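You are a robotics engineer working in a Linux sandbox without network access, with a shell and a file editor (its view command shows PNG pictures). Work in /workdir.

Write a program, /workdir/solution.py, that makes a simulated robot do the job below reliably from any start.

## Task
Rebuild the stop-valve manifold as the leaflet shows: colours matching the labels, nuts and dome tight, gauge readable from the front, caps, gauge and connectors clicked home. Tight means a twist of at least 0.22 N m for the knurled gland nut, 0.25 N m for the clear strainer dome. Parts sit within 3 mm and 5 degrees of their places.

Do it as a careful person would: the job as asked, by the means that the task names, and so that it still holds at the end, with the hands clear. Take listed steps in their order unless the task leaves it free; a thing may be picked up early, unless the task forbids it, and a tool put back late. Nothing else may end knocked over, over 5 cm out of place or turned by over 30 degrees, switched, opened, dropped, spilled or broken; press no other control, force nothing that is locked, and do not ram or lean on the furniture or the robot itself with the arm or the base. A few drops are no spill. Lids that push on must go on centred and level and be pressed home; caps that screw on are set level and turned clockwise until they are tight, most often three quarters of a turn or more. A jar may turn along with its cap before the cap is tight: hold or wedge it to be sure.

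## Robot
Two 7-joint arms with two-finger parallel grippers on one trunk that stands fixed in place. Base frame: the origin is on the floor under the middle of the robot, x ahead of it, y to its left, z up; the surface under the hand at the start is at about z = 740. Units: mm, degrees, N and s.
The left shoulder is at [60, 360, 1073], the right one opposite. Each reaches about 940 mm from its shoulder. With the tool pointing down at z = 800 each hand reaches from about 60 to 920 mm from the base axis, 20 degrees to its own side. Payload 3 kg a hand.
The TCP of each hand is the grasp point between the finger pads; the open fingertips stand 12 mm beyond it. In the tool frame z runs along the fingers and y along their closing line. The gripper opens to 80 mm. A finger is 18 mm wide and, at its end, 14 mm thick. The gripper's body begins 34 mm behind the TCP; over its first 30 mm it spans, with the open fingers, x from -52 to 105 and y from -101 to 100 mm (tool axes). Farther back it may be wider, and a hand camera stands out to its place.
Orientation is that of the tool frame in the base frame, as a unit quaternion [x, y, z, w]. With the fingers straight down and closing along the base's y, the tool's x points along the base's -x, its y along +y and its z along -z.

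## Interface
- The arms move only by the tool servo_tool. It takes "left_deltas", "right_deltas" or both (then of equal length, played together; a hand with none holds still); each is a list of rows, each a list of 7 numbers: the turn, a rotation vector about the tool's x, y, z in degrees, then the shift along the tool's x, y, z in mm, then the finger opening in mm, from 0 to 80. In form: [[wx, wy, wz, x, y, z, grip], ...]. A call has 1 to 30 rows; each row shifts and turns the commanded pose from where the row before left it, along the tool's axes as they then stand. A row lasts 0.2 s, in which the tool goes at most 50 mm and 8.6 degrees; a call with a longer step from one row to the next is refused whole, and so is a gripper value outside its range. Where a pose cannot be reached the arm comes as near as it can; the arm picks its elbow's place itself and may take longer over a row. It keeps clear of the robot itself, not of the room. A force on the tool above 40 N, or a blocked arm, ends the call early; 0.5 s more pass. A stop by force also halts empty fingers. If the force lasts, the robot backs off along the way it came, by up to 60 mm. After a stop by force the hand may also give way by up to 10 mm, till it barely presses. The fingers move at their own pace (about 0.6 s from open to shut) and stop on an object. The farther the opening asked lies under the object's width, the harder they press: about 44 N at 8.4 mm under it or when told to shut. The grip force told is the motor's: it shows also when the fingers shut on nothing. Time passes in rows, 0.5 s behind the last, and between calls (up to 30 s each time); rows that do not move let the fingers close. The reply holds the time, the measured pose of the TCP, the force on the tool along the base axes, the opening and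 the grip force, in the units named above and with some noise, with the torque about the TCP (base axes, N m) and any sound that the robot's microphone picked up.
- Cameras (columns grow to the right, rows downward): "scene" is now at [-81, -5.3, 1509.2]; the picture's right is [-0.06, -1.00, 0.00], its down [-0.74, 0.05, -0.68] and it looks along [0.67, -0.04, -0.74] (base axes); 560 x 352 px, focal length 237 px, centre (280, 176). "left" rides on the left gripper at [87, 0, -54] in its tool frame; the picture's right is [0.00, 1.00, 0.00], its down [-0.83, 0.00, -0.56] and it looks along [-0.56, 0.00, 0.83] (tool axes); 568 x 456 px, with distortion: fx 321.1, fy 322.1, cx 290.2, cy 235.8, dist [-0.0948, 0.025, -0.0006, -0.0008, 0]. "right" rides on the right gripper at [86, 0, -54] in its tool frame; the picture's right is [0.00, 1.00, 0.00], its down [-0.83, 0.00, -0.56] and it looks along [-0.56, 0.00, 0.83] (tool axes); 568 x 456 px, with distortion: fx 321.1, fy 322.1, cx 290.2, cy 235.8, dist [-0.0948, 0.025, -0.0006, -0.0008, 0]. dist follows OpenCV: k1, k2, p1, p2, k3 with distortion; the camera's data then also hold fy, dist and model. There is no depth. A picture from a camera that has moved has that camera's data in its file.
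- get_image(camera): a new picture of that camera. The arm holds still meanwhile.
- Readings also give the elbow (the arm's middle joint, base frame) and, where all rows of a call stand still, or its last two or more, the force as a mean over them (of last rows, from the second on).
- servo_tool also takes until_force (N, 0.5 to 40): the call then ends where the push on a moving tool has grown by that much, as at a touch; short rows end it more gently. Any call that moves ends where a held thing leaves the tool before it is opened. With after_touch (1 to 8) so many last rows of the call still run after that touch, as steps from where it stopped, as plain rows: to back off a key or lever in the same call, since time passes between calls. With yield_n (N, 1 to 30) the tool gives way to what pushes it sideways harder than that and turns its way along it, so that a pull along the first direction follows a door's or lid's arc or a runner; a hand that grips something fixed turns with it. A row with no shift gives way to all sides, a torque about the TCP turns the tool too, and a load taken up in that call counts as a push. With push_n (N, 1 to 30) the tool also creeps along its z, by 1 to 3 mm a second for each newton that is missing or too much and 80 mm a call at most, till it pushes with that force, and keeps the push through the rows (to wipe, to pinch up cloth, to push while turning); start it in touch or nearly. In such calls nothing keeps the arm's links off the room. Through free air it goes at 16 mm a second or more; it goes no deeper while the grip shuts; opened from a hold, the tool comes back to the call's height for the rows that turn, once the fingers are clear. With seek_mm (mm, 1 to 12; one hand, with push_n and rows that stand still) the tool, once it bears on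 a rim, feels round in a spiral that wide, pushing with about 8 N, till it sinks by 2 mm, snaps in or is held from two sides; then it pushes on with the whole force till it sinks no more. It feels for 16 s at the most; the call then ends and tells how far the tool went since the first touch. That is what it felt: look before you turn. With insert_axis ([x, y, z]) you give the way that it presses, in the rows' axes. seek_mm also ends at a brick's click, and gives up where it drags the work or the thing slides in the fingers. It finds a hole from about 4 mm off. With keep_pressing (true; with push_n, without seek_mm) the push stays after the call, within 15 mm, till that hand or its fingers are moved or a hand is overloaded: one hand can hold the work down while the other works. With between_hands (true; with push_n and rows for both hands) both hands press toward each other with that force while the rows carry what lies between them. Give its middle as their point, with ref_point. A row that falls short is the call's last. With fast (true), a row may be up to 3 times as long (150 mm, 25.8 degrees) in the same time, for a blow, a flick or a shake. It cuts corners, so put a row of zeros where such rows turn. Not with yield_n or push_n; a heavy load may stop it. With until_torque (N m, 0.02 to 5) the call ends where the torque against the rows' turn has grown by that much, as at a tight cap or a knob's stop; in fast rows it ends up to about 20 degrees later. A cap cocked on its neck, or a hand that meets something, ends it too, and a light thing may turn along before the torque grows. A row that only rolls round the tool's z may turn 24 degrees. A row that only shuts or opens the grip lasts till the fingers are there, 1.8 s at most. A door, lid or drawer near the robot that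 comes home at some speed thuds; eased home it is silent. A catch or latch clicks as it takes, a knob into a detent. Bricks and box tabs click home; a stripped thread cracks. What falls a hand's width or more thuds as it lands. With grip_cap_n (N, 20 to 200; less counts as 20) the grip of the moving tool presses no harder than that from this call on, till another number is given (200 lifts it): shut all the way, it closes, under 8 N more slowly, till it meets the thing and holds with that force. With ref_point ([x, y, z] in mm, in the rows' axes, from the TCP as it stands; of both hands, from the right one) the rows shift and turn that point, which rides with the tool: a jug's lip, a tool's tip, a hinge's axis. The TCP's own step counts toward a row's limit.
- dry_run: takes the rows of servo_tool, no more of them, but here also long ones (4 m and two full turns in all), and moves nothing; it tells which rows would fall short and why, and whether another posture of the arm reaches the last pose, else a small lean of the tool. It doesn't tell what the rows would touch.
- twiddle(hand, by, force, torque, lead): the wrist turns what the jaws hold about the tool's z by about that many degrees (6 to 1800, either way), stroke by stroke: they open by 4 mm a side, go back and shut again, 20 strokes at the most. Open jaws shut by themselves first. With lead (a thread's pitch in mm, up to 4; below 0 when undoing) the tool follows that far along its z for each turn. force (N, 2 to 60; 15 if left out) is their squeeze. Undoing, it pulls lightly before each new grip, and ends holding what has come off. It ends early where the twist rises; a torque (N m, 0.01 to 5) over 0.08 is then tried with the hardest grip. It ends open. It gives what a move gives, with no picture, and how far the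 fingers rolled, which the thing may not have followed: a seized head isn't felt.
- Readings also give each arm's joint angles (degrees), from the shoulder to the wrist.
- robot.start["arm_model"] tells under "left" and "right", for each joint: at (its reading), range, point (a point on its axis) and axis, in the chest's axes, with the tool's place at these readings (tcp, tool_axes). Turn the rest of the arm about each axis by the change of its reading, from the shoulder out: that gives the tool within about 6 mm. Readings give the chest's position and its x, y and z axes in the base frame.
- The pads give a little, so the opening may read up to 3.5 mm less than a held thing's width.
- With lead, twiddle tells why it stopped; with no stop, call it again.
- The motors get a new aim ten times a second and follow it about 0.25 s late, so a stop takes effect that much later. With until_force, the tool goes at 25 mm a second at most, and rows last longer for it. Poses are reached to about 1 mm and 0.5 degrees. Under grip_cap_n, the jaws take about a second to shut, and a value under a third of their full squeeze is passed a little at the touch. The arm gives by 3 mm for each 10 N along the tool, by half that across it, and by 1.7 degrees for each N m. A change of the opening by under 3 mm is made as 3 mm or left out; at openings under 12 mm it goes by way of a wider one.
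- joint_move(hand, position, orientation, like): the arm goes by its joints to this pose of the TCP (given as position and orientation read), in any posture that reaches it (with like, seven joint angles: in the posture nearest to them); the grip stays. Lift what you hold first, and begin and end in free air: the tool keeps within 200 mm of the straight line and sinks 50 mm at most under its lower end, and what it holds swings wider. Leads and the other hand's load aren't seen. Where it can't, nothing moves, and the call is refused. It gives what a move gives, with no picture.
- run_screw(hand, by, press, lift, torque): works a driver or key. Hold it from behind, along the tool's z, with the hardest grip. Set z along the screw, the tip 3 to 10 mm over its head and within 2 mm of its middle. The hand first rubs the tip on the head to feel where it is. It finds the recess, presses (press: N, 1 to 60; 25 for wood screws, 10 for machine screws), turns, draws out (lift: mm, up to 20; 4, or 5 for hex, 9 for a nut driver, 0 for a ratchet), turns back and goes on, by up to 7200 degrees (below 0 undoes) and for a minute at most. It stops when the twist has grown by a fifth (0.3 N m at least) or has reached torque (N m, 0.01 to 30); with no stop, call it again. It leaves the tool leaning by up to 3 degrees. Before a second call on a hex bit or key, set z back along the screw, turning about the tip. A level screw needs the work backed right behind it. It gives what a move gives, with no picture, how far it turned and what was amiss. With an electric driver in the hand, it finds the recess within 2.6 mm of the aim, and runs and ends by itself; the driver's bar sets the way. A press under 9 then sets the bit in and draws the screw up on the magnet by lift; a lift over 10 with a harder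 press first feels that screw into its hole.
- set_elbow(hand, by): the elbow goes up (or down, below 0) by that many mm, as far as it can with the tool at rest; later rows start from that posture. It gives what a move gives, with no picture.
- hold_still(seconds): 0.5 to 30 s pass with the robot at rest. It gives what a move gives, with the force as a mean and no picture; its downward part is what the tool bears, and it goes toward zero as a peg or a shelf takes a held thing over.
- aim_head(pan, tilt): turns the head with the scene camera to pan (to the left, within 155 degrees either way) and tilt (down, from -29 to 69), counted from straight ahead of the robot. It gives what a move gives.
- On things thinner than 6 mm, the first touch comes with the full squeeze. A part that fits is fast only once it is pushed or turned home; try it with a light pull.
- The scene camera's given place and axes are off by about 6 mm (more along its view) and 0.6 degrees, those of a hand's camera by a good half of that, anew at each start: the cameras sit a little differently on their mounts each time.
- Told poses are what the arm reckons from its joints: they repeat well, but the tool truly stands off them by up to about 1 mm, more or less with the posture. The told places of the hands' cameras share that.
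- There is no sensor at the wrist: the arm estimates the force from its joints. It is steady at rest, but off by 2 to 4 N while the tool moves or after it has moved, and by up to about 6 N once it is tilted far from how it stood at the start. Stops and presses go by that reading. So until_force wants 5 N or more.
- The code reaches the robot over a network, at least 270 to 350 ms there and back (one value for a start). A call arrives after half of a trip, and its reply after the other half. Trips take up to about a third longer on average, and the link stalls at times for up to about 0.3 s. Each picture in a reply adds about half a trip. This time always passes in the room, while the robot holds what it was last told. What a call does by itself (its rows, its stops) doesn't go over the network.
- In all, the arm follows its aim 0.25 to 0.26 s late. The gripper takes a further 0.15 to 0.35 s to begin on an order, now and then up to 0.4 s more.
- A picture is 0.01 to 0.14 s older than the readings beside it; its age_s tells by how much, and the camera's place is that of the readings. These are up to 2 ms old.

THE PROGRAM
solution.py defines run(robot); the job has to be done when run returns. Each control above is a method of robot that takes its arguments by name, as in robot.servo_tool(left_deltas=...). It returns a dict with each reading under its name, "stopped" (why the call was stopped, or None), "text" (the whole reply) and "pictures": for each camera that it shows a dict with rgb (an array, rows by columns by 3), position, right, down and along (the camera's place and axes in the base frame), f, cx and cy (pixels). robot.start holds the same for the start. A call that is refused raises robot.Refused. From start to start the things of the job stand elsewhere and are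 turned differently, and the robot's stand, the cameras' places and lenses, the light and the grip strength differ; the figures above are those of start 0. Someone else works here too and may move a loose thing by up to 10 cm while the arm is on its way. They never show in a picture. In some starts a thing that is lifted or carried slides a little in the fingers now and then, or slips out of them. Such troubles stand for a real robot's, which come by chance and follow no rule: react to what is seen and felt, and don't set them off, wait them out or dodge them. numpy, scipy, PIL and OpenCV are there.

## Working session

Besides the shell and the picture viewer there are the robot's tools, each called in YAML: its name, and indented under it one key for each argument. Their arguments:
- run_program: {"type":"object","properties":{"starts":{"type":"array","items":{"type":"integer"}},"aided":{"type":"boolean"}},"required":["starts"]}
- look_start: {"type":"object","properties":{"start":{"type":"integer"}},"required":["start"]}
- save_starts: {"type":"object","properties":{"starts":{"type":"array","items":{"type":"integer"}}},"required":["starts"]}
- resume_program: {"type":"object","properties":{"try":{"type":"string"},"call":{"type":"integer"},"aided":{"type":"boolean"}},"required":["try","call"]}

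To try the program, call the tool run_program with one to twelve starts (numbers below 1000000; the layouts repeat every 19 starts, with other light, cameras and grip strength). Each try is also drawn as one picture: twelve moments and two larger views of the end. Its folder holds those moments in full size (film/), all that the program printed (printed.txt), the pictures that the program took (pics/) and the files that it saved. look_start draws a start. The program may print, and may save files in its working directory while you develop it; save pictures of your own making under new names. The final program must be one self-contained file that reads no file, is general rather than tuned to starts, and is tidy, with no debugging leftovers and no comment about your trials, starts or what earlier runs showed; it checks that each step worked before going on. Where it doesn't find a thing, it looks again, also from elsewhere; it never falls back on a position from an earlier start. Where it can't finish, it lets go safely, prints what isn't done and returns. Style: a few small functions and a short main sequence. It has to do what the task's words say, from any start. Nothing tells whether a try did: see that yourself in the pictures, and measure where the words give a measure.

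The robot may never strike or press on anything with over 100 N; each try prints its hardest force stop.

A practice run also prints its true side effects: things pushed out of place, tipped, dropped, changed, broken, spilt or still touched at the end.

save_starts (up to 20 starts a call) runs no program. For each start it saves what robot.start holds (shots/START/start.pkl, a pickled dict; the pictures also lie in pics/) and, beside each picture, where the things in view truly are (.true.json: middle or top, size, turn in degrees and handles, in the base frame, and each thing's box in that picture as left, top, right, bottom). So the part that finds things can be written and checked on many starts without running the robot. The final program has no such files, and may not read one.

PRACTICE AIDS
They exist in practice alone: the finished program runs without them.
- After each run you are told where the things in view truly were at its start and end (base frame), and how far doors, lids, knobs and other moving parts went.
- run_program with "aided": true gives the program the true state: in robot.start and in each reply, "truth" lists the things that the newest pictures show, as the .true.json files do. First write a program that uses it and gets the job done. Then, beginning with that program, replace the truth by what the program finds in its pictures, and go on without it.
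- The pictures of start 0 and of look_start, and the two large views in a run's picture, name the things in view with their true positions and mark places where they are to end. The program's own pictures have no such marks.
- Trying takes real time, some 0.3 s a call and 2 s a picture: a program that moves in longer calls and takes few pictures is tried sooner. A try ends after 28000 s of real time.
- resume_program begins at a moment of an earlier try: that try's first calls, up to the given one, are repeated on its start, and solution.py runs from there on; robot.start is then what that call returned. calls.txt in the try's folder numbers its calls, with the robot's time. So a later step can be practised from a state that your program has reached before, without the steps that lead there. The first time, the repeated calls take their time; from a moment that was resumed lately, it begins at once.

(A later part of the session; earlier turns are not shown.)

View /workdir/pics/a.png

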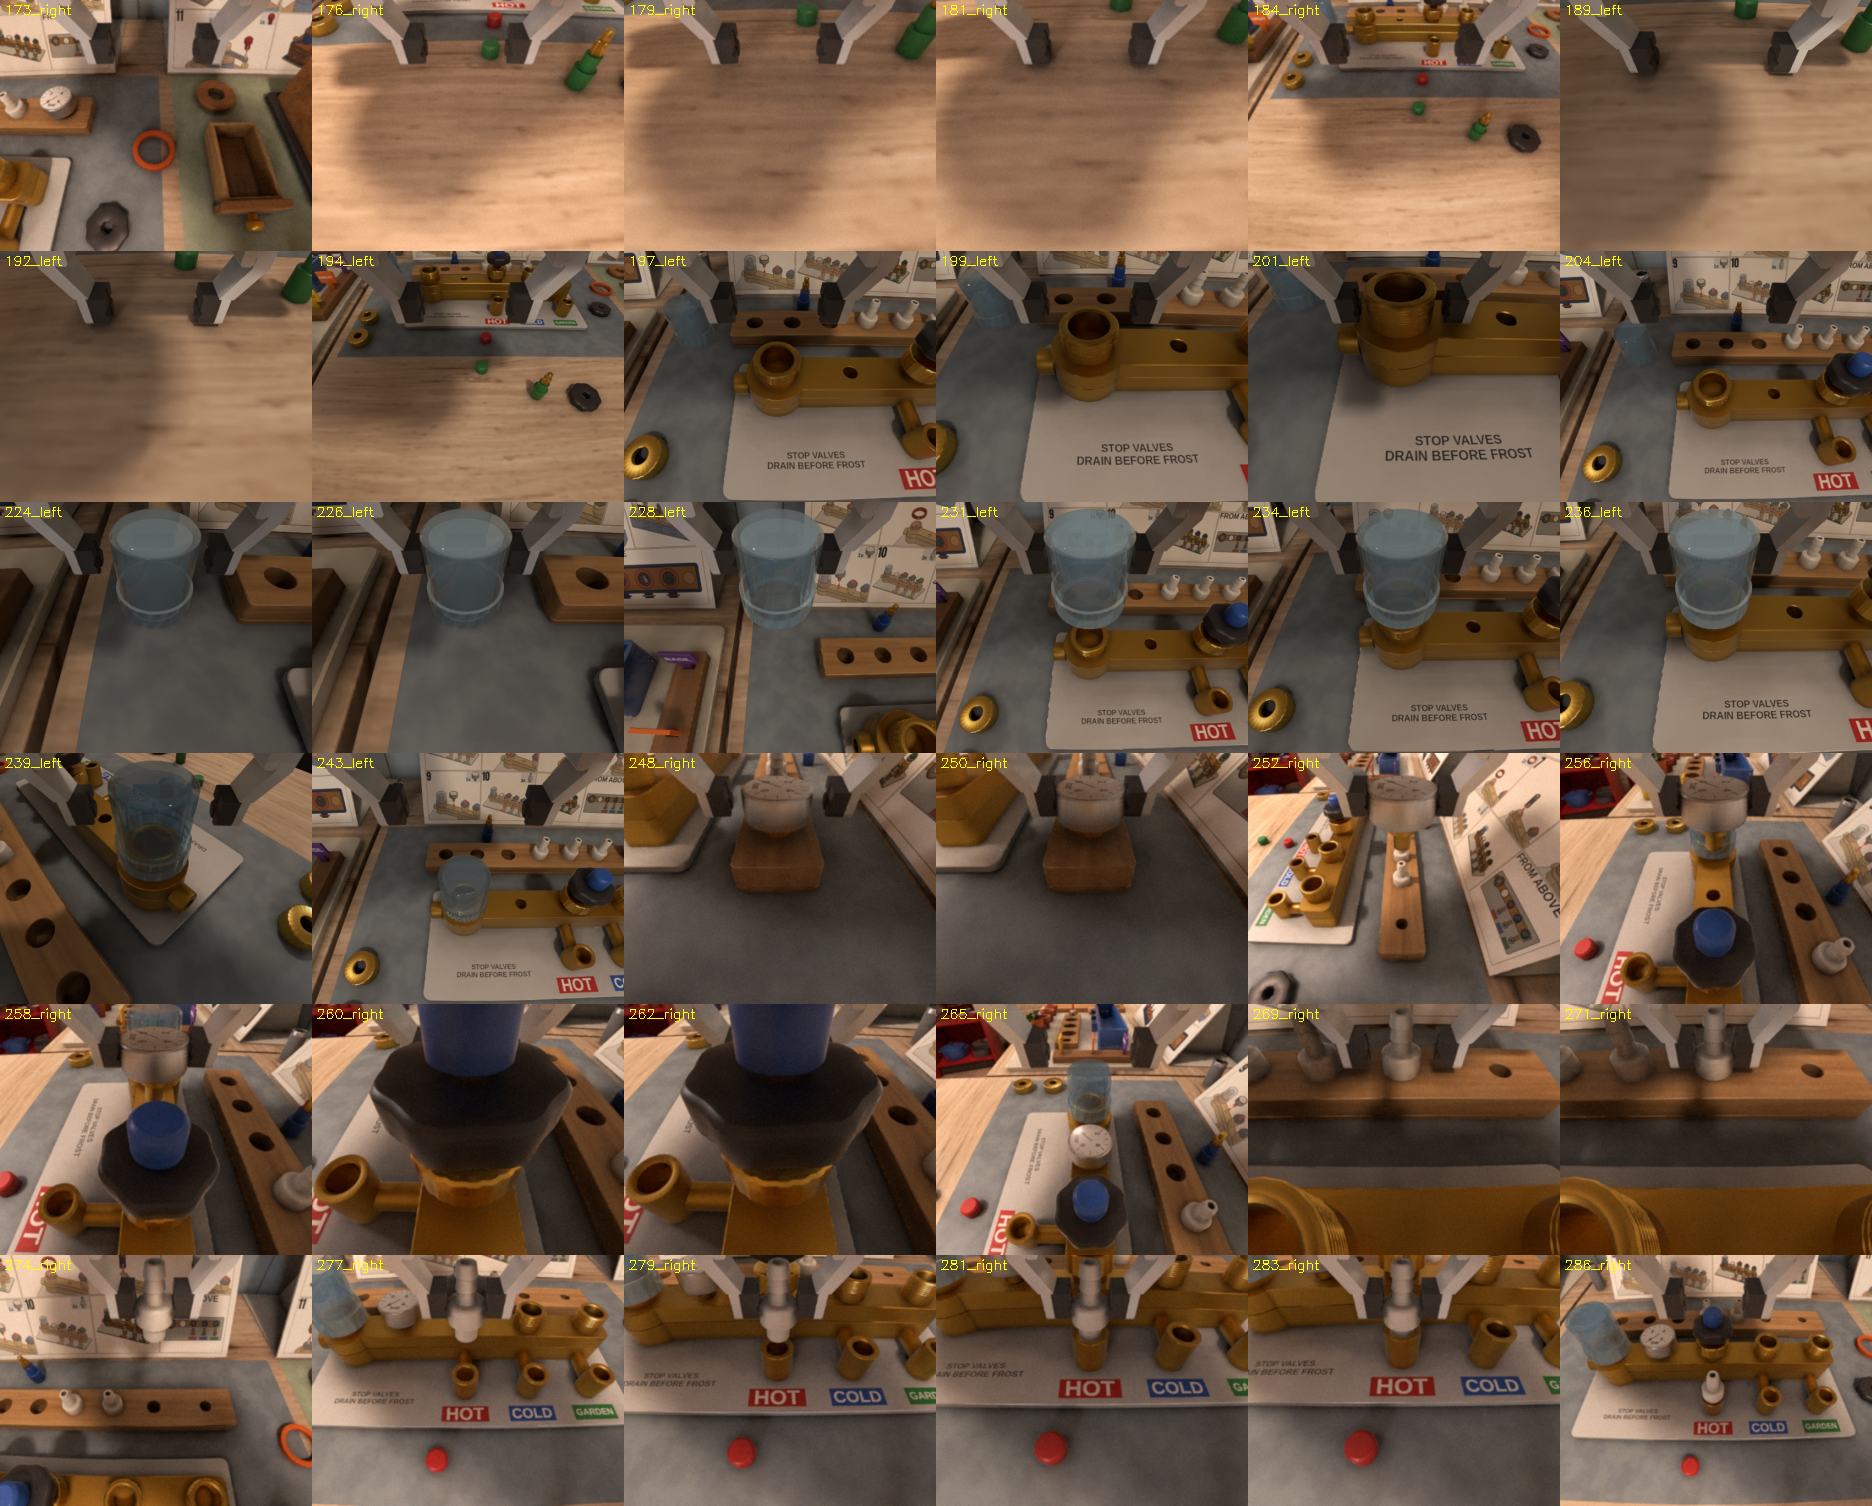

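```bash
cd /workdir && ls && cat lib.py && cat solution.py && cat dev.py && cat ba.py
```

```text
__pycache__
ba.py
crop.py
dev.py
lib.py
mont.py
pics
runs
shots
solution.py
start0
t1.py
t2.py
t3.py
t4.py
t5.py
t6.py
tab.py
import numpy as np, cv2
from scipy.spatial.transform import Rotation as Rot
DOWN=np.array([[-1.,0,0],[0,1,0],[0,0,-1]])
def rz(a): return Rot.from_euler('z',a,degrees=True).as_matrix()
def ry(a): return Rot.from_euler('y',a,degrees=True).as_matrix()
def rx(a): return Rot.from_euler('x',a,degrees=True).as_matrix()
CAM=np.array([86.5,0,-54.])
class Arm:
    def __init__(s,robot,h):
        s.r=robot; s.h=h; s.upd(robot.start); s.g=80 if s.rep[h+'_finger_gap']>70 else (0 if s.rep[h+'_grip_force']>5 else s.rep[h+'_finger_gap']); s.sync()
    def sync(s): s.cp=s.p.copy(); s.cR=s.R.copy()
    def upd(s,rep):
        s.rep=rep
        s.p=np.array(rep[s.h+'_position'],float); s.R=Rot.from_quat(rep[s.h+'_orientation']).as_matrix()
    def rows(s,p,R,g,step=45,rstep=8):
        rv=Rot.from_matrix(s.cR.T@R).as_rotvec(degrees=True)
        n=int(max(1,np.ceil(np.linalg.norm(p-s.cp)/step),np.ceil(np.linalg.norm(rv)/rstep)))
        rows=[];Rc=s.cR
        for i in range(n):
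            d=Rc.T@((p-s.cp)/n)
            rows.append([*(rv/n),*d,g]); Rc=Rc@Rot.from_rotvec(rv/n,degrees=True).as_matrix()
        return [[float(x) for x in r] for r in rows]
    def servo(s,rows,**k):
        rep=s.r.servo_tool(**{s.h+'_deltas':rows},**k); s.upd(rep); return rep
    def call(s,name,**k):
        rep=getattr(s.r,name)(hand=s.h,**k); s.upd(rep); s.sync(); brief(s,name); return rep
    def grip(s,g,**k):
        s.g=g; s.servo([[0,0,0,0,0,0,g]],**k); brief(s,'grip')
    def go(s,p,R=None,g=None,step=45,rstep=8,rest=2,**k):
        p=np.array(p,float); R=s.cR if R is None else R
        if g is not None: s.g=g
        rows=s.rows(p,R,s.g,step,rstep)+[[0,0,0,0,0,0,s.g]]*rest
        p0=s.cp
        for i in range(0,len(rows),30):
            rep=s.servo(rows[i:i+30],**k)
            if rep['stopped']: break
        s.cp,s.cR=p,R
        if rep['stopped']:
            d=(p-p0)/np.linalg.norm(p-p0); s.cp=p0+d*((s.p-p0)@d)
        elif np.linalg.norm(s.p-p)>5: s.sync()
        elif rest and not k: s.cp=s.cp+(s.p-s.cp)*(.7 if np.linalg.norm(s.p-s.cp)<.8 else 1)
        brief(s,s.h+' go '+str(p.round(1)))
        return rep
    def look(s,target,dist,tilt,yaw=0):
        R=rz(yaw)@ry(-(tilt-34.2))@DOWN
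        al=R@np.array([-.562,0,.827])
        s.go(np.array(target)-al*dist-R@CAM,R)
        return s.r.get_image(camera=s.h)
    def pic(s,name=None):
        rep=s.r.get_image(camera=s.h)
        if name: truth(rep,name,s.p)
        return rep
def brief(A,tag=''):
    r=A.rep;h=A.h
    rv=Rot.from_matrix(A.R@DOWN.T).as_rotvec(degrees=True).round(1)
    extra=[l[:230] for l in r['text'].split('\n') if not l.startswith(('left','right','chest','head','clock'))]
    print(tag,'t',r['clock'],'p',A.p,'rv',rv,'F',r[h+'_force'],'T',r[h+'_ft_torque'],'gap',r[h+'_finger_gap'],r[h+'_grip_force'],extra or '')
def truth(rep,name,near=None):
    for t in rep.get('truth',[]):
        if name in t['name'] and (near is None or np.linalg.norm(np.array(t['centre'][:2])-near[:2])<30): print('   TRUTH',{k:v for k,v in t.items() if k!='size'})

def pick(A,xy,z,w,name,R=DOWN,g=0,**k):
    A.go([*xy,890],R,g=w+16); A.go([*xy,z+30]); A.go([*xy,z],step=10); A.pic(); A.grip(g,**k); A.pic(name); A.go([*xy,910]); A.pic(name)
def put(A,xy,z0,z1,name,f=6,R=DOWN):
    A.go([*xy,max(910,z0+45)],R); A.go([*xy,z0+35]); A.pic(); A.go([*xy,z0],step=12); A.pic(name); A.go([*xy,z1],step=2,until_force=f); A.pic(name)
import sys; sys.path.insert(0,'/workdir')
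from lib import *
def run(robot):
    L=Arm(robot,'left'); R=Arm(robot,'right')
    V=[700.3,37.9]; D=[700.3,167.9]; G=[700.3,100.9]; O=[642.3,37.9]
    L.go([450,300,1100],DOWN)
    xy=[750,-235]
    R.go([*xy,890],DOWN,g=66); R.go([*xy,790]); R.go([*xy,753.5],step=10); R.pic('ring')
    for g in (54,51,48): R.grip(g); R.pic('ring')
    R.go([*xy,890]); R.pic('ring'); put(R,[440,100],765,745,'ring'); R.grip(66); R.go([440,100,900]); R.pic('ring')
    R.go([450,-400,1050],DOWN)
    pick(L,[440,100],753.5,52,'ring',g=50); put(L,D,825,790,'ring'); L.grip(66); L.go([*D,900]); L.pic('ring')
    for tilt,yaw in ((40,180),(45,180),(50,180),(55,180),(45,0)):
      for x in (930,940,949):
        Rr=ry(-tilt)@rz(yaw-359.9*(yaw>0))@DOWN
        try:
            rv=Rot.from_matrix(L.cR.T@Rr).as_rotvec(degrees=True)
            Rm=rz(-90 if yaw else 0)@DOWN
            rows=[[*Rot.from_matrix(L.cR.T@Rm).as_rotvec(degrees=True),0,0,0,60],[*Rot.from_matrix(Rm.T@Rr).as_rotvec(degrees=True),0,0,0,60],[0,0,0,*(Rr.T@(np.array([x,304,790])-L.cp)),60]]
            rep=robot.dry_run(left_deltas=[[float(v) for v in r] for r in rows]); print(tilt,yaw,x,{k:v for k,v in rep.items()})
        except robot.Refused as e: print('refused',e)
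    pick(L,[795,285],782,48,'dome'); put(L,D,865,820,'dome')
    L.call('twiddle',by=1440,force=15,torque=0.4,lead=2); L.pic('dome'); print(L.rep.keys())
    L.g=70; L.go([*D,920],L.R); L.go([*D,920],rz(-90)@DOWN);L.go([*D,920],DOWN); L.pic('dome')
    L.go([450,400,1050],DOWN)
    Rg=ry(-0)@rx(10)@rz(90)@DOWN
    pick(R,[798,-117],786,40,'gauge',R=Rg); put(R,G,845,800,'gauge',R=Rg); R.go([*G,800],step=1,until_force=15); R.pic('gauge'); R.grip(50); R.go([*G,900]); R.pic('gauge')
    pick(R,[798,-52],779,23,'connector'); put(R,O,820,780,'connector'); R.go([*O,785],step=1,until_force=15); R.pic('connector'); R.grip(35); R.go([*O,900]); R.pic('connector')
import json,glob,numpy as np,cv2
from scipy.spatial.transform import Rotation as Rot
from scipy.optimize import least_squares
def load(f):
    c=json.load(open(f[:-4]+'.json')); c['rgb']=cv2.imread(f)[:,:,::-1].copy()
    for k in('position','right','down','along','dist'):
        if k in c:c[k]=np.array(c[k],float)
    c['file']=f
    return c
def pose(c,corr=np.zeros(6)):
    R=Rot.from_matrix(np.c_[c['right'],c['down'],c['along']]).as_matrix()
    return c['position']+R@corr[:3], R@Rot.from_rotvec(corr[3:],degrees=True).as_matrix()
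def K(c): return np.array([[c['f'],0,c['cx']],[0,c.get('fy',c['f']),c['cy']],[0,0,1]])
def proj(c,P,corr=np.zeros(6)):
    p,R=pose(c,corr); q=(np.asarray(P,float)-p)@R
    x,y=q[...,0]/q[...,2],q[...,1]/q[...,2]; r2=x*x+y*y
    k1,k2,p1,p2,k3=c.get('dist',np.zeros(5)); k=1+k1*r2+k2*r2*r2
    return np.stack([c['f']*(x*k+2*p1*x*y+p2*(r2+2*x*x))+c['cx'],c.get('fy',c['f'])*(y*k+p1*(r2+2*y*y)+2*p2*x*y)+c['cy']],-1)
def rays(c,uv,corr=np.zeros(6)):
    p,R=pose(c,corr)
    n=cv2.undistortPointsIter(np.asarray(uv,float).reshape(-1,1,2),K(c),c.get('dist',np.zeros(5)),None,None,(3,30,1e-9))[:,0] if hasattr(cv2,'undistortPointsIter') else cv2.undistortPoints(np.asarray(uv,float).reshape(-1,1,2),K(c),c.get('dist',np.zeros(5)))[:,0]
    d=np.c_[n,np.ones(len(n))]@R.T
    return p,d/np.linalg.norm(d,axis=1)[:,None]
def hit(c,uv,z,corr=np.zeros(6)):
    p,d=rays(c,uv,corr); return p+d*((z-p[2])/d[:,2])[:,None]
from dev import *
import sys,itertools
fs=sorted(glob.glob('runs/004_start0/pics/*_%s.png'%sys.argv[1]))+(sorted(glob.glob('runs/003_start0/pics/*_left.png'))[1:] if sys.argv[1]=='left' else [])
cs=[load(f) for f in fs]
sift=cv2.SIFT_create(contrastThreshold=0.02,enable_precise_upscale=True)
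ft=[sift.detectAndCompute(cv2.cvtColor(c['rgb'],cv2.COLOR_RGB2GRAY),None) for c in cs]
def gap(p,d,q,e):
    n=np.cross(d,e); s=np.linalg.norm(n,axis=1); n/=s[:,None]
    t=np.sum(np.cross(q-p,e)*n,1)/s; u=np.sum(np.cross(q-p,d)*n,1)/s
    return (n@(q-p))/np.hypot(t,u)*321,t,u,s
M=[]
for i,j in itertools.combinations(range(len(cs)),2):
    if np.linalg.norm(cs[i]['position']-cs[j]['position'])<30: continue
    m=[a for a,b in cv2.BFMatcher().knnMatch(ft[i][1],ft[j][1],k=2) if a.distance<.7*b.distance]
    if len(m)<10: continue
    a=np.array([ft[i][0][x.queryIdx].pt for x in m]);b=np.array([ft[j][0][x.trainIdx].pt for x in m])
    g,t,u,s=gap(*rays(cs[i],a),*rays(cs[j],b))
    ok=(abs(g)<8)&(t>80)&(u>80)&(s>.08)&(np.linalg.norm(a-b,axis=1)>3)
    if ok.sum()>12: M.append((i,j,a[ok][:60],b[ok][:60]))
print(len(M),sum(len(m[2]) for m in M))
def res(x): return np.concatenate([gap(*rays(cs[i],a,x),*rays(cs[j],b,x))[0] for i,j,a,b in M])
r=least_squares(res,np.zeros(6),loss='cauchy',f_scale=.4)
print(r.x.round(3),np.median(abs(res(np.zeros(6)))),np.median(abs(r.fun)),np.sqrt(np.diag(np.linalg.inv(r.jac.T@r.jac)))*.3)
```

View /workdir/start0/pics/000_scene.png

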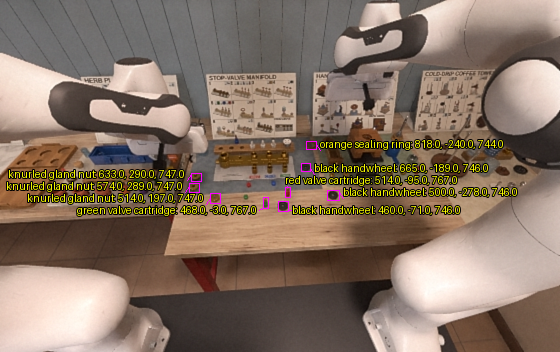

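```bash
cd /workdir && cat tab.py mont.py crop.py && python3 tab.py | head -150; ls runs runs/004_start0/pics | head -80
```

```text
import json,sys,pickle
for s in range(19):
    d={}
    for c in ['scene','left','right']:
        t=json.load(open(f'shots/{s}/pics/000_{c}.true.json'))
        for i,x in enumerate(t['things']):
            d[(x['name'],tuple(x['centre']))]=x
        extra=[k for k in t if k not in('things','time_s')]
        if extra: print('EXTRA',extra)
    p=pickle.load(open(f'shots/{s}/start.pkl','rb'))
    print('---',s,len(d),p['left_position'],p['right_position'],p['chest position'],p['head pan, tilt'])
    for k in sorted(d):
        x=d[k]; print('   ',k[0],k[1],x['size'],x['yaw'],x['tilt'],{a:b for a,b in x.items() if a not in('name','centre','size','yaw','tilt','box','foot_top_z')} or '')
import sys,cv2,numpy as np
# mont.py out cols scale rot files...
out,cols,sc,rot=sys.argv[1],int(sys.argv[2]),float(sys.argv[3]),int(sys.argv[4])
ims=[]
for f in sys.argv[5:]:
    im=cv2.imread(f)
    if rot: im=im[::-1,::-1]
    im=cv2.resize(im,None,fx=sc,fy=sc,interpolation=cv2.INTER_CUBIC if sc>1 else cv2.INTER_AREA)
    cv2.putText(im,f.split('/')[-1][:-4],(4,14),0,0.45,(0,255,255),1)
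    ims.append(im)
H=max(i.shape[0] for i in ims);W=max(i.shape[1] for i in ims)
rows=-(-len(ims)//cols)
M=np.zeros((rows*H,cols*W,3),np.uint8)
for k,i in enumerate(ims): M[k//cols*H:k//cols*H+i.shape[0],k%cols*W:k%cols*W+i.shape[1]]=i
cv2.imwrite(out,M)
import sys,cv2,numpy as np
# crop.py out cols size  file:cx,cy,half ...   (coordinates in the 180-degree turned picture)
out,cols,S=sys.argv[1],int(sys.argv[2]),int(sys.argv[3])
ims=[]
for a in sys.argv[4:]:
    f,b=a.split(':'); cx,cy,h=map(int,b.split(','))
    im=cv2.imread(f)[::-1,::-1]
    im=cv2.copyMakeBorder(im,300,300,300,300,0)[cy-h+300:cy+h+300,cx-h+300:cx+h+300]
    im=(255*(im/255.)**0.75).astype(np.uint8)
    im=cv2.resize(im,(S,S),interpolation=cv2.INTER_CUBIC)
    cv2.putText(im,a.split('/')[-1],(4,14),0,0.45,(0,255,255),1)
    ims.append(im)
while len(ims)%cols: ims.append(ims[0]*0)
cv2.imwrite(out,np.vstack([np.hstack(ims[i:i+cols]) for i in range(0,len(ims),cols)]))
--- 0 16 [456.1, 253.3, 1017.0] [590.3, -304.0, 1090.4] [0.0, -0.0, 1073.0] [-3.6, 47.5]
    black handwheel (460.0, -71.0, 746.0) [44.0, 44.0, 12.0] -93.0 0 
    black handwheel (500.0, -278.0, 746.0) [44.0, 44.0, 12.0] 137.0 0 
    black handwheel (665.0, -189.0, 746.0) [44.0, 44.0, 12.0] -126.0 0 
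    blue index cap (576.0, -41.0, 747.0) [19.0, 19.0, 14.0] -85.0 0 
    blue valve cartridge (854.0, 127.0, 767.0) [20.0, 20.0, 54.0] -119.0 0 
    gauze strainer (949.0, 304.0, 768.0) [26.0, 26.0, 56.0] -41.0 0 
    green index cap (511.0, 74.0, 747.0) [19.0, 19.0, 14.0] -108.0 0 
    green valve cartridge (468.0, -3.0, 767.0) [20.0, 20.0, 54.0] 99.0 0 
    knurled gland nut (514.0, 197.0, 747.0) [38.0, 38.0, 15.0] -106.0 0 
    knurled gland nut (574.0, 289.0, 747.0) [38.0, 38.0, 15.0] -91.0 0 
    knurled gland nut (633.0, 290.0, 747.0) [38.0, 38.0, 15.0] -81.0 0 
    orange sealing ring (818.0, -240.0, 744.0) [52.0, 52.0, 8.0] 17.0 0 
    red index cap (574.0, 63.0, 747.0) [19.0, 19.0, 14.0] -85.0 0 
    red valve cartridge (514.0, -95.0, 767.0) [20.0, 20.0, 54.0] -82.0 0 
    white hose connector (798.0, -2.0, 771.0) [23.0, 23.0, 49.0] -90.0 0 
    white hose connector (798.0, 48.0, 771.0) [23.0, 23.0, 49.0] -90.0 0 
--- 1 16 [552.3, 156.4, 1014.2] [455.8, -263.7, 1005.2] [-0.3, 0.0, 1073.1] [0.3, 47.5]
    black handwheel (448.0, -91.0, 746.0) [44.0, 44.0, 12.0] 34.0 0 
    black handwheel (534.0, -224.0, 746.0) [44.0, 44.0, 12.0] -142.0 0 
    black handwheel (725.0, -342.0, 746.0) [44.0, 44.0, 12.0] -175.0 0 
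    blue index cap (574.0, -166.0, 747.0) [19.0, 19.0, 14.0] -102.0 0 
    blue valve cartridge (691.0, 175.0, 767.0) [20.0, 20.0, 54.0] 93.0 0 
    gauze strainer (446.0, 126.0, 768.0) [26.0, 26.0, 56.0] 11.0 0 
    green index cap (544.0, -1.0, 747.0) [19.0, 19.0, 14.0] -92.0 0 
    green valve cartridge (847.0, -6.0, 767.0) [20.0, 20.0, 54.0] 22.0 0 
    knurled gland nut (521.0, 192.0, 747.0) [38.0, 38.0, 15.0] -71.0 0 
    knurled gland nut (616.0, 177.0, 747.0) [38.0, 38.0, 15.0] -73.0 0 
    knurled gland nut (751.0, 199.0, 747.0) [38.0, 38.0, 15.0] -96.0 0 
    orange sealing ring (819.0, -322.0, 744.0) [52.0, 52.0, 8.0] -91.0 0 
    red index cap (521.0, -110.0, 747.0) [19.0, 19.0, 14.0] -112.0 0 
    red valve cartridge (482.0, -28.0, 767.0) [20.0, 20.0, 54.0] 58.0 0 
    white hose connector (785.0, -85.0, 771.0) [23.0, 23.0, 49.0] -90.0 0 
    white hose connector (785.0, -35.0, 771.0) [23.0, 23.0, 49.0] -90.0 0 
--- 2 16 [493.8, 276.9, 1014.0] [616.5, -234.4, 1032.1] [-0.0, -0.0, 1072.9] [-3.9, 50.2]
    black handwheel (356.0, -227.0, 746.0) [44.0, 44.0, 12.0] -38.0 0 
    black handwheel (490.0, -233.0, 746.0) [44.0, 44.0, 12.0] 172.0 0 
    black handwheel (657.0, -356.0, 746.0) [44.0, 44.0, 12.0] -87.0 0 
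    blue valve cartridge (791.0, 33.0, 767.0) [20.0, 20.0, 54.0] -171.0 0 
    gauze strainer (470.0, -94.0, 768.0) [26.0, 26.0, 56.0] 111.0 0 
    green index cap (506.0, 64.0, 747.0) [19.0, 19.0, 14.0] 105.0 0 
    green valve cartridge (797.0, 207.0, 767.0) [20.0, 20.0, 54.0] 108.0 0 
    knurled gland nut (479.0, 154.0, 747.0) [38.0, 38.0, 15.0] -97.0 0 
    knurled gland nut (579.0, 177.0, 747.0) [38.0, 38.0, 15.0] -94.0 0 
    knurled gland nut (659.0, 156.0, 747.0) [38.0, 38.0, 15.0] -95.0 0 
    orange sealing ring (737.0, -323.0, 744.0) [52.0, 52.0, 8.0] -85.0 0 
    red index cap (521.0, -63.0, 747.0) [19.0, 19.0, 14.0] 106.0 0 
    red valve cartridge (430.0, 124.0, 767.0) [20.0, 20.0, 54.0] 92.0 0 
    white hose connector (735.0, -115.0, 771.0) [23.0, 23.0, 49.0] -90.0 0 
    white hose connector (735.0, -65.0, 771.0) [23.0, 23.0, 49.0] -90.0 0 
    white hose connector (736.0, -165.0, 771.0) [23.0, 23.0, 49.0] -90.0 0 
--- 3 16 [558.7, 272.7, 1012.1] [480.8, -228.0, 1015.5] [-0.0, -0.0, 1073.0] [-8.6, 48.4]
    black handwheel (549.0, -253.0, 746.0) [44.0, 44.0, 12.0] -175.0 0 
    black handwheel (616.0, -325.0, 746.0) [44.0, 44.0, 12.0] -80.0 0 
    black handwheel (688.0, -306.0, 746.0) [44.0, 44.0, 12.0] -90.0 0 
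    blue index cap (525.0, 10.0, 747.0) [19.0, 19.0, 14.0] -106.0 0 
    blue valve cartridge (450.0, 173.0, 767.0) [20.0, 20.0, 54.0] 6.0 0 
    gauze strainer (505.0, -33.0, 768.0) [26.0, 26.0, 56.0] -92.0 0 
    green index cap (565.0, 15.0, 747.0) [19.0, 19.0, 14.0] -73.0 0 
    green valve cartridge (494.0, -76.0, 767.0) [20.0, 20.0, 54.0] 48.0 0 
    knurled gland nut (512.0, 68.0, 747.0) [38.0, 38.0, 15.0] -81.0 0 
    knurled gland nut (571.0, 182.0, 747.0) [38.0, 38.0, 15.0] -86.0 0 
    knurled gland nut (751.0, 160.0, 747.0) [38.0, 38.0, 15.0] 29.0 0 
    orange sealing ring (780.0, -341.0, 744.0) [52.0, 52.0, 8.0] -76.0 0 
    red index cap (560.0, -73.0, 747.0) [19.0, 19.0, 14.0] -97.0 0 
    red valve cartridge (698.0, 168.0, 767.0) [20.0, 20.0, 54.0] 93.0 0 
    white hose connector (846.0, -105.0, 771.0) [23.0, 23.0, 49.0] -90.0 0 
    white hose connector (846.0, -55.0, 771.0) [23.0, 23.0, 49.0] -90.0 0 
--- 4 16 [488.9, 190.1, 1087.7] [520.5, -240.8, 1093.0] [0.1, -0.1, 1073.0] [-5.8, 48.1]
    black handwheel (426.0, -186.0, 746.0) [44.0, 44.0, 12.0] 178.0 0 
    black handwheel (501.0, -204.0, 746.0) [44.0, 44.0, 12.0] 76.0 0 
    black handwheel (613.0, -335.0, 746.0) [44.0, 44.0, 12.0] 53.0 0 
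    blue index cap (527.0, -56.0, 747.0) [19.0, 19.0, 14.0] -92.0 0 
    blue valve cartridge (467.0, -33.0, 767.0) [20.0, 20.0, 54.0] 35.0 0 
    gauze strainer (506.0, 61.0, 768.0) [26.0, 26.0, 56.0] 23.0 0 
    green index cap (518.0, 2.0, 747.0) [19.0, 19.0, 14.0] -56.0 0 
    green valve cartridge (807.0, 123.0, 767.0) [20.0, 20.0, 54.0] 156.0 0 
    knurled gland nut (510.0, 157.0, 747.0) [38.0, 38.0, 15.0] -93.0 0 
    knurled gland nut (601.0, 163.0, 747.0) [38.0, 38.0, 15.0] -77.0 0 
    knurled gland nut (674.0, 161.0, 747.0) [38.0, 38.0, 15.0] -74.0 0 
    orange sealing ring (725.0, -351.0, 744.0) [52.0, 52.0, 8.0] 83.0 0 
    red index cap (474.0, -101.0, 747.0) [19.0, 19.0, 14.0] -105.0 0 
    red valve cartridge (732.0, 178.0, 767.0) [20.0, 20.0, 54.0] 145.0 0 
    white hose connector (750.0, -48.0, 771.0) [23.0, 23.0, 49.0] -89.0 0 
    white hose connector (751.0, -98.0, 771.0) [23.0, 23.0, 49.0] -89.0 0 
--- 5 16 [536.1, 183.4, 1002.0] [508.4, -322.4, 1018.5] [0.1, 0.1, 1073.0] [-5.1, 49.0]
    black handwheel (415.0, -230.0, 746.0) [44.0, 44.0, 12.0] -88.0 0 
    black handwheel (486.0, -219.0, 746.0) [44.0, 44.0, 12.0] -164.0 0 
    black handwheel (647.0, -288.0, 746.0) [44.0, 44.0, 12.0] -9.0 0 
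    blue index cap (504.0, -126.0, 747.0) [19.0, 19.0, 14.0] 179.0 0 
    blue valve cartridge (752.0, 195.0, 767.0) [20.0, 20.0, 54.0] -8.0 0 
    gauze strainer (473.0, 73.0, 768.0) [26.0, 26.0, 56.0] -53.0 0 
    green index cap (522.0, 5.0, 747.0) [19.0, 19.0, 14.0] -86.0 0 
    green valve cartridge (474.0, 9.0, 767.0) [20.0, 20.0, 54.0] 71.0 0 
    knurled gland nut (535.0, 186.0, 747.0) [38.0, 38.0, 15.0] -99.0 0 
    knurled gland nut (603.0, 170.0, 747.0) [38.0, 38.0, 15.0] -87.0 0 
    knurled gland nut (667.0, 173.0, 747.0) [38.0, 38.0, 15.0] -88.0 0 
    orange sealing ring (755.0, -274.0, 744.0) [52.0, 52.0, 8.0] 89.0 0 
    red index cap (494.0, -64.0, 747.0) [19.0, 19.0, 14.0] -76.0 0 
    red valve cartridge (717.0, -358.0, 767.0) [20.0, 20.0, 54.0] 178.0 0 
    white hose connector (731.0, -25.0, 771.0) [23.0, 23.0, 49.0] -90.0 0 
    white hose connector (732.0, -75.0, 771.0) [23.0, 23.0, 49.0] -90.0 0 
--- 6 16 [519.7, 269.2, 1020.2] [517.4, -143.9, 1013.4] [-0.0, 0.1, 1073.1] [-3.0, 47.2]
    black handwheel (498.0, -33.0, 746.0) [44.0, 44.0, 12.0] -93.0 0 
    black handwheel (524.0, -239.0, 746.0) [44.0, 44.0, 12.0] 126.0 0 
    black handwheel (658.0, -227.0, 746.0) [44.0, 44.0, 12.0] 101.0 0 
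    blue index cap (561.0, -44.0, 747.0) [19.0, 19.0, 14.0] -97.0 0 
    blue valve cartridge (444.0, 112.0, 767.0) [20.0, 20.0, 54.0] -140.0 0 
    gauze strainer (852.0, 213.0, 768.0) [26.0, 26.0, 56.0] 141.0 0 
    green index cap (513.0, 110.0, 747.0) [19.0, 19.0, 14.0] -76.0 0 
    green valve cartridge (848.0, -116.0, 767.0) [20.0, 20.0, 54.0] 105.0 0 
    knurled gland nut (510.0, 257.0, 747.0) [38.0, 38.0, 15.0] -107.0 0 
    knurled gland nut (604.0, 279.0, 747.0) [38.0, 38.0, 15.0] -69.0 0 
    knurled gland nut (717.0, 293.0, 747.0) [38.0, 38.0, 15.0] -113.0 0 
    orange sealing ring (795.0, -220.0, 744.0) [52.0, 52.0, 8.0] -177.0 0 
    red index cap (571.0, 139.0, 747.0) [19.0, 19.0, 14.0] -107.0 0 
    red valve cartridge (919.0, 285.0, 767.0) [20.0, 20.0, 54.0] -143.0 0 
    white hose connector (789.0, 21.0, 771.0) [23.0, 23.0, 49.0] -90.0 0 
    white hose connector (789.0, 71.0, 771.0) [23.0, 23.0, 49.0] -90.0 0 
--- 7 16 [621.6, 251.1, 1087.1] [627.5, -229.3, 994.4] [-0.2, 0.1, 1073.0] [4.0, 49.5]
    black handwheel (454.0, 79.0, 746.0) [44.0, 44.0, 12.0] 97.0 0 
    black handwheel (583.0, -192.0, 746.0) [44.0, 44.0, 12.0] 0.0 0 
    black handwheel (674.0, -230.0, 746.0) [44.0, 44.0, 12.0] -82.0 0 
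    blue index cap (522.0, -75.0, 747.0) [19.0, 19.0, 14.0] 54.0 0 
    blue valve cartridge (425.0, 294.0, 767.0) [20.0, 20.0, 54.0] -147.0 0 
    gauze strainer (397.0, 211.0, 768.0) [26.0, 26.0, 56.0] -140.0 0 
    green index cap (522.0, 52.0, 747.0) [19.0, 19.0, 14.0] -105.0 0 
    green valve cartridge (359.0, 155.0, 767.0) [20.0, 20.0, 54.0] 46.0 0 
    knurled gland nut (483.0, 171.0, 747.0) [38.0, 38.0, 15.0] -99.0 0 
    knurled gland nut (549.0, 300.0, 747.0) [38.0, 38.0, 15.0] 18.0 0 
    knurled gland nut (729.0, 272.0, 747.0) [38.0, 38.0, 15.0] -86.0 0 
    orange sealing ring (799.0, -190.0, 744.0) [52.0, 52.0, 8.0] 1.0 0 
    red index cap (507.0, 11.0, 747.0) [19.0, 19.0, 14.0] -69.0 0 
    red valve cartridge (802.0, 32.0, 767.0) [20.0, 20.0, 54.0] -143.0 0 
    white hose connector (737.0, 54.0, 771.0) [23.0, 23.0, 49.0] -88.0 0 
    white hose connector (739.0, 4.0, 771.0) [23.0, 23.0, 49.0] -88.0 0 
--- 8 16 [660.4, 201.6, 1051.9] [458.8, -240.3, 1093.4] [-0.0, 0.0, 1072.9] [-11.5, 47.3]
    black handwheel (521.0, -256.0, 746.0) [44.0, 44.0, 12.0] 15.0 0 
    black handwheel (561.0, -343.0, 746.0) [44.0, 44.0, 12.0] -35.0 0 
    black handwheel (640.0, -374.0, 746.0) [44.0, 44.0, 12.0] -105.0 0 
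    blue index cap (511.0, -55.0, 747.0) [19.0, 19.0, 14.0] -78.0 0 
    blue valve cartridge (940.0, 176.0, 767.0) [20.0, 20.0, 54.0] -68.0 0 
    gauze strainer (806.0, 129.0, 768.0) [26.0, 26.0, 56.0] -81.0 0 
    green index cap (521.0, -105.0, 747.0) [19.0, 19.0, 14.0] -17.0 0 
    green valve cartridge (848.0, 1.0, 767.0) [20.0, 20.0, 54.0] 9.0 0 
    knurled gland nut (552.0, 92.0, 747.0) [38.0, 38.0, 15.0] -118.0 0 
    knurled gland nut (652.0, 144.0, 747.0) [38.0, 38.0, 15.0] -80.0 0 
    knurled gland nut (712.0, 109.0, 747.0) [38.0, 38.0, 15.0] -97.0 0 
    orange sealing ring (789.0, -365.0, 744.0) [52.0, 52.0, 8.0] -69.0 0 
    red index cap (541.0, -5.0, 747.0) [19.0, 19.0, 14.0] -9.0 0 
runs:
002_start1
003_start0
004_start0
005_start0
006_start0
007_start0
008_start0

runs/004_start0/pics:
000_left.json
000_left.png
000_right.json
000_right.png
000_scene.json
000_scene.png
005_left.json
005_left.png
007_left.json
007_left.png
010_left.json
010_left.png
013_left.json
013_left.png
014_right.json
014_right.png
020_left.json
020_left.png
022_left.json
022_left.png
024_left.json
024_left.png
027_left.json
027_left.png
029_left.json
029_left.png
031_left.json
031_left.png
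034_left.json
034_left.png
036_left.json
036_left.png
039_left.json
039_left.png
043_left.json
043_left.png
045_left.json
045_left.png
048_left.json
048_left.png
050_left.json
050_left.png
052_left.json
052_left.png
055_left.json
055_left.png
059_right.json
059_right.png
061_right.json
061_right.png
065_right.json
065_right.png
067_right.json
067_right.png
069_right.json
069_right.png
```

```bash
cd /workdir && python3 mont.py pics/m1.png 3 1 1 runs/004_start0/pics/005_left.png runs/004_start0/pics/007_left.png runs/004_start0/pics/010_left.png runs/004_start0/pics/013_left.png runs/004_start0/pics/020_left.png runs/004_start0/pics/022_left.png && python3 mont.py pics/m2.png 3 1 1 runs/004_start0/pics/0{27,31,36,45}_left.png runs/004_start0/pics/0{59,65}_right.png
```

```text
(no output)
```

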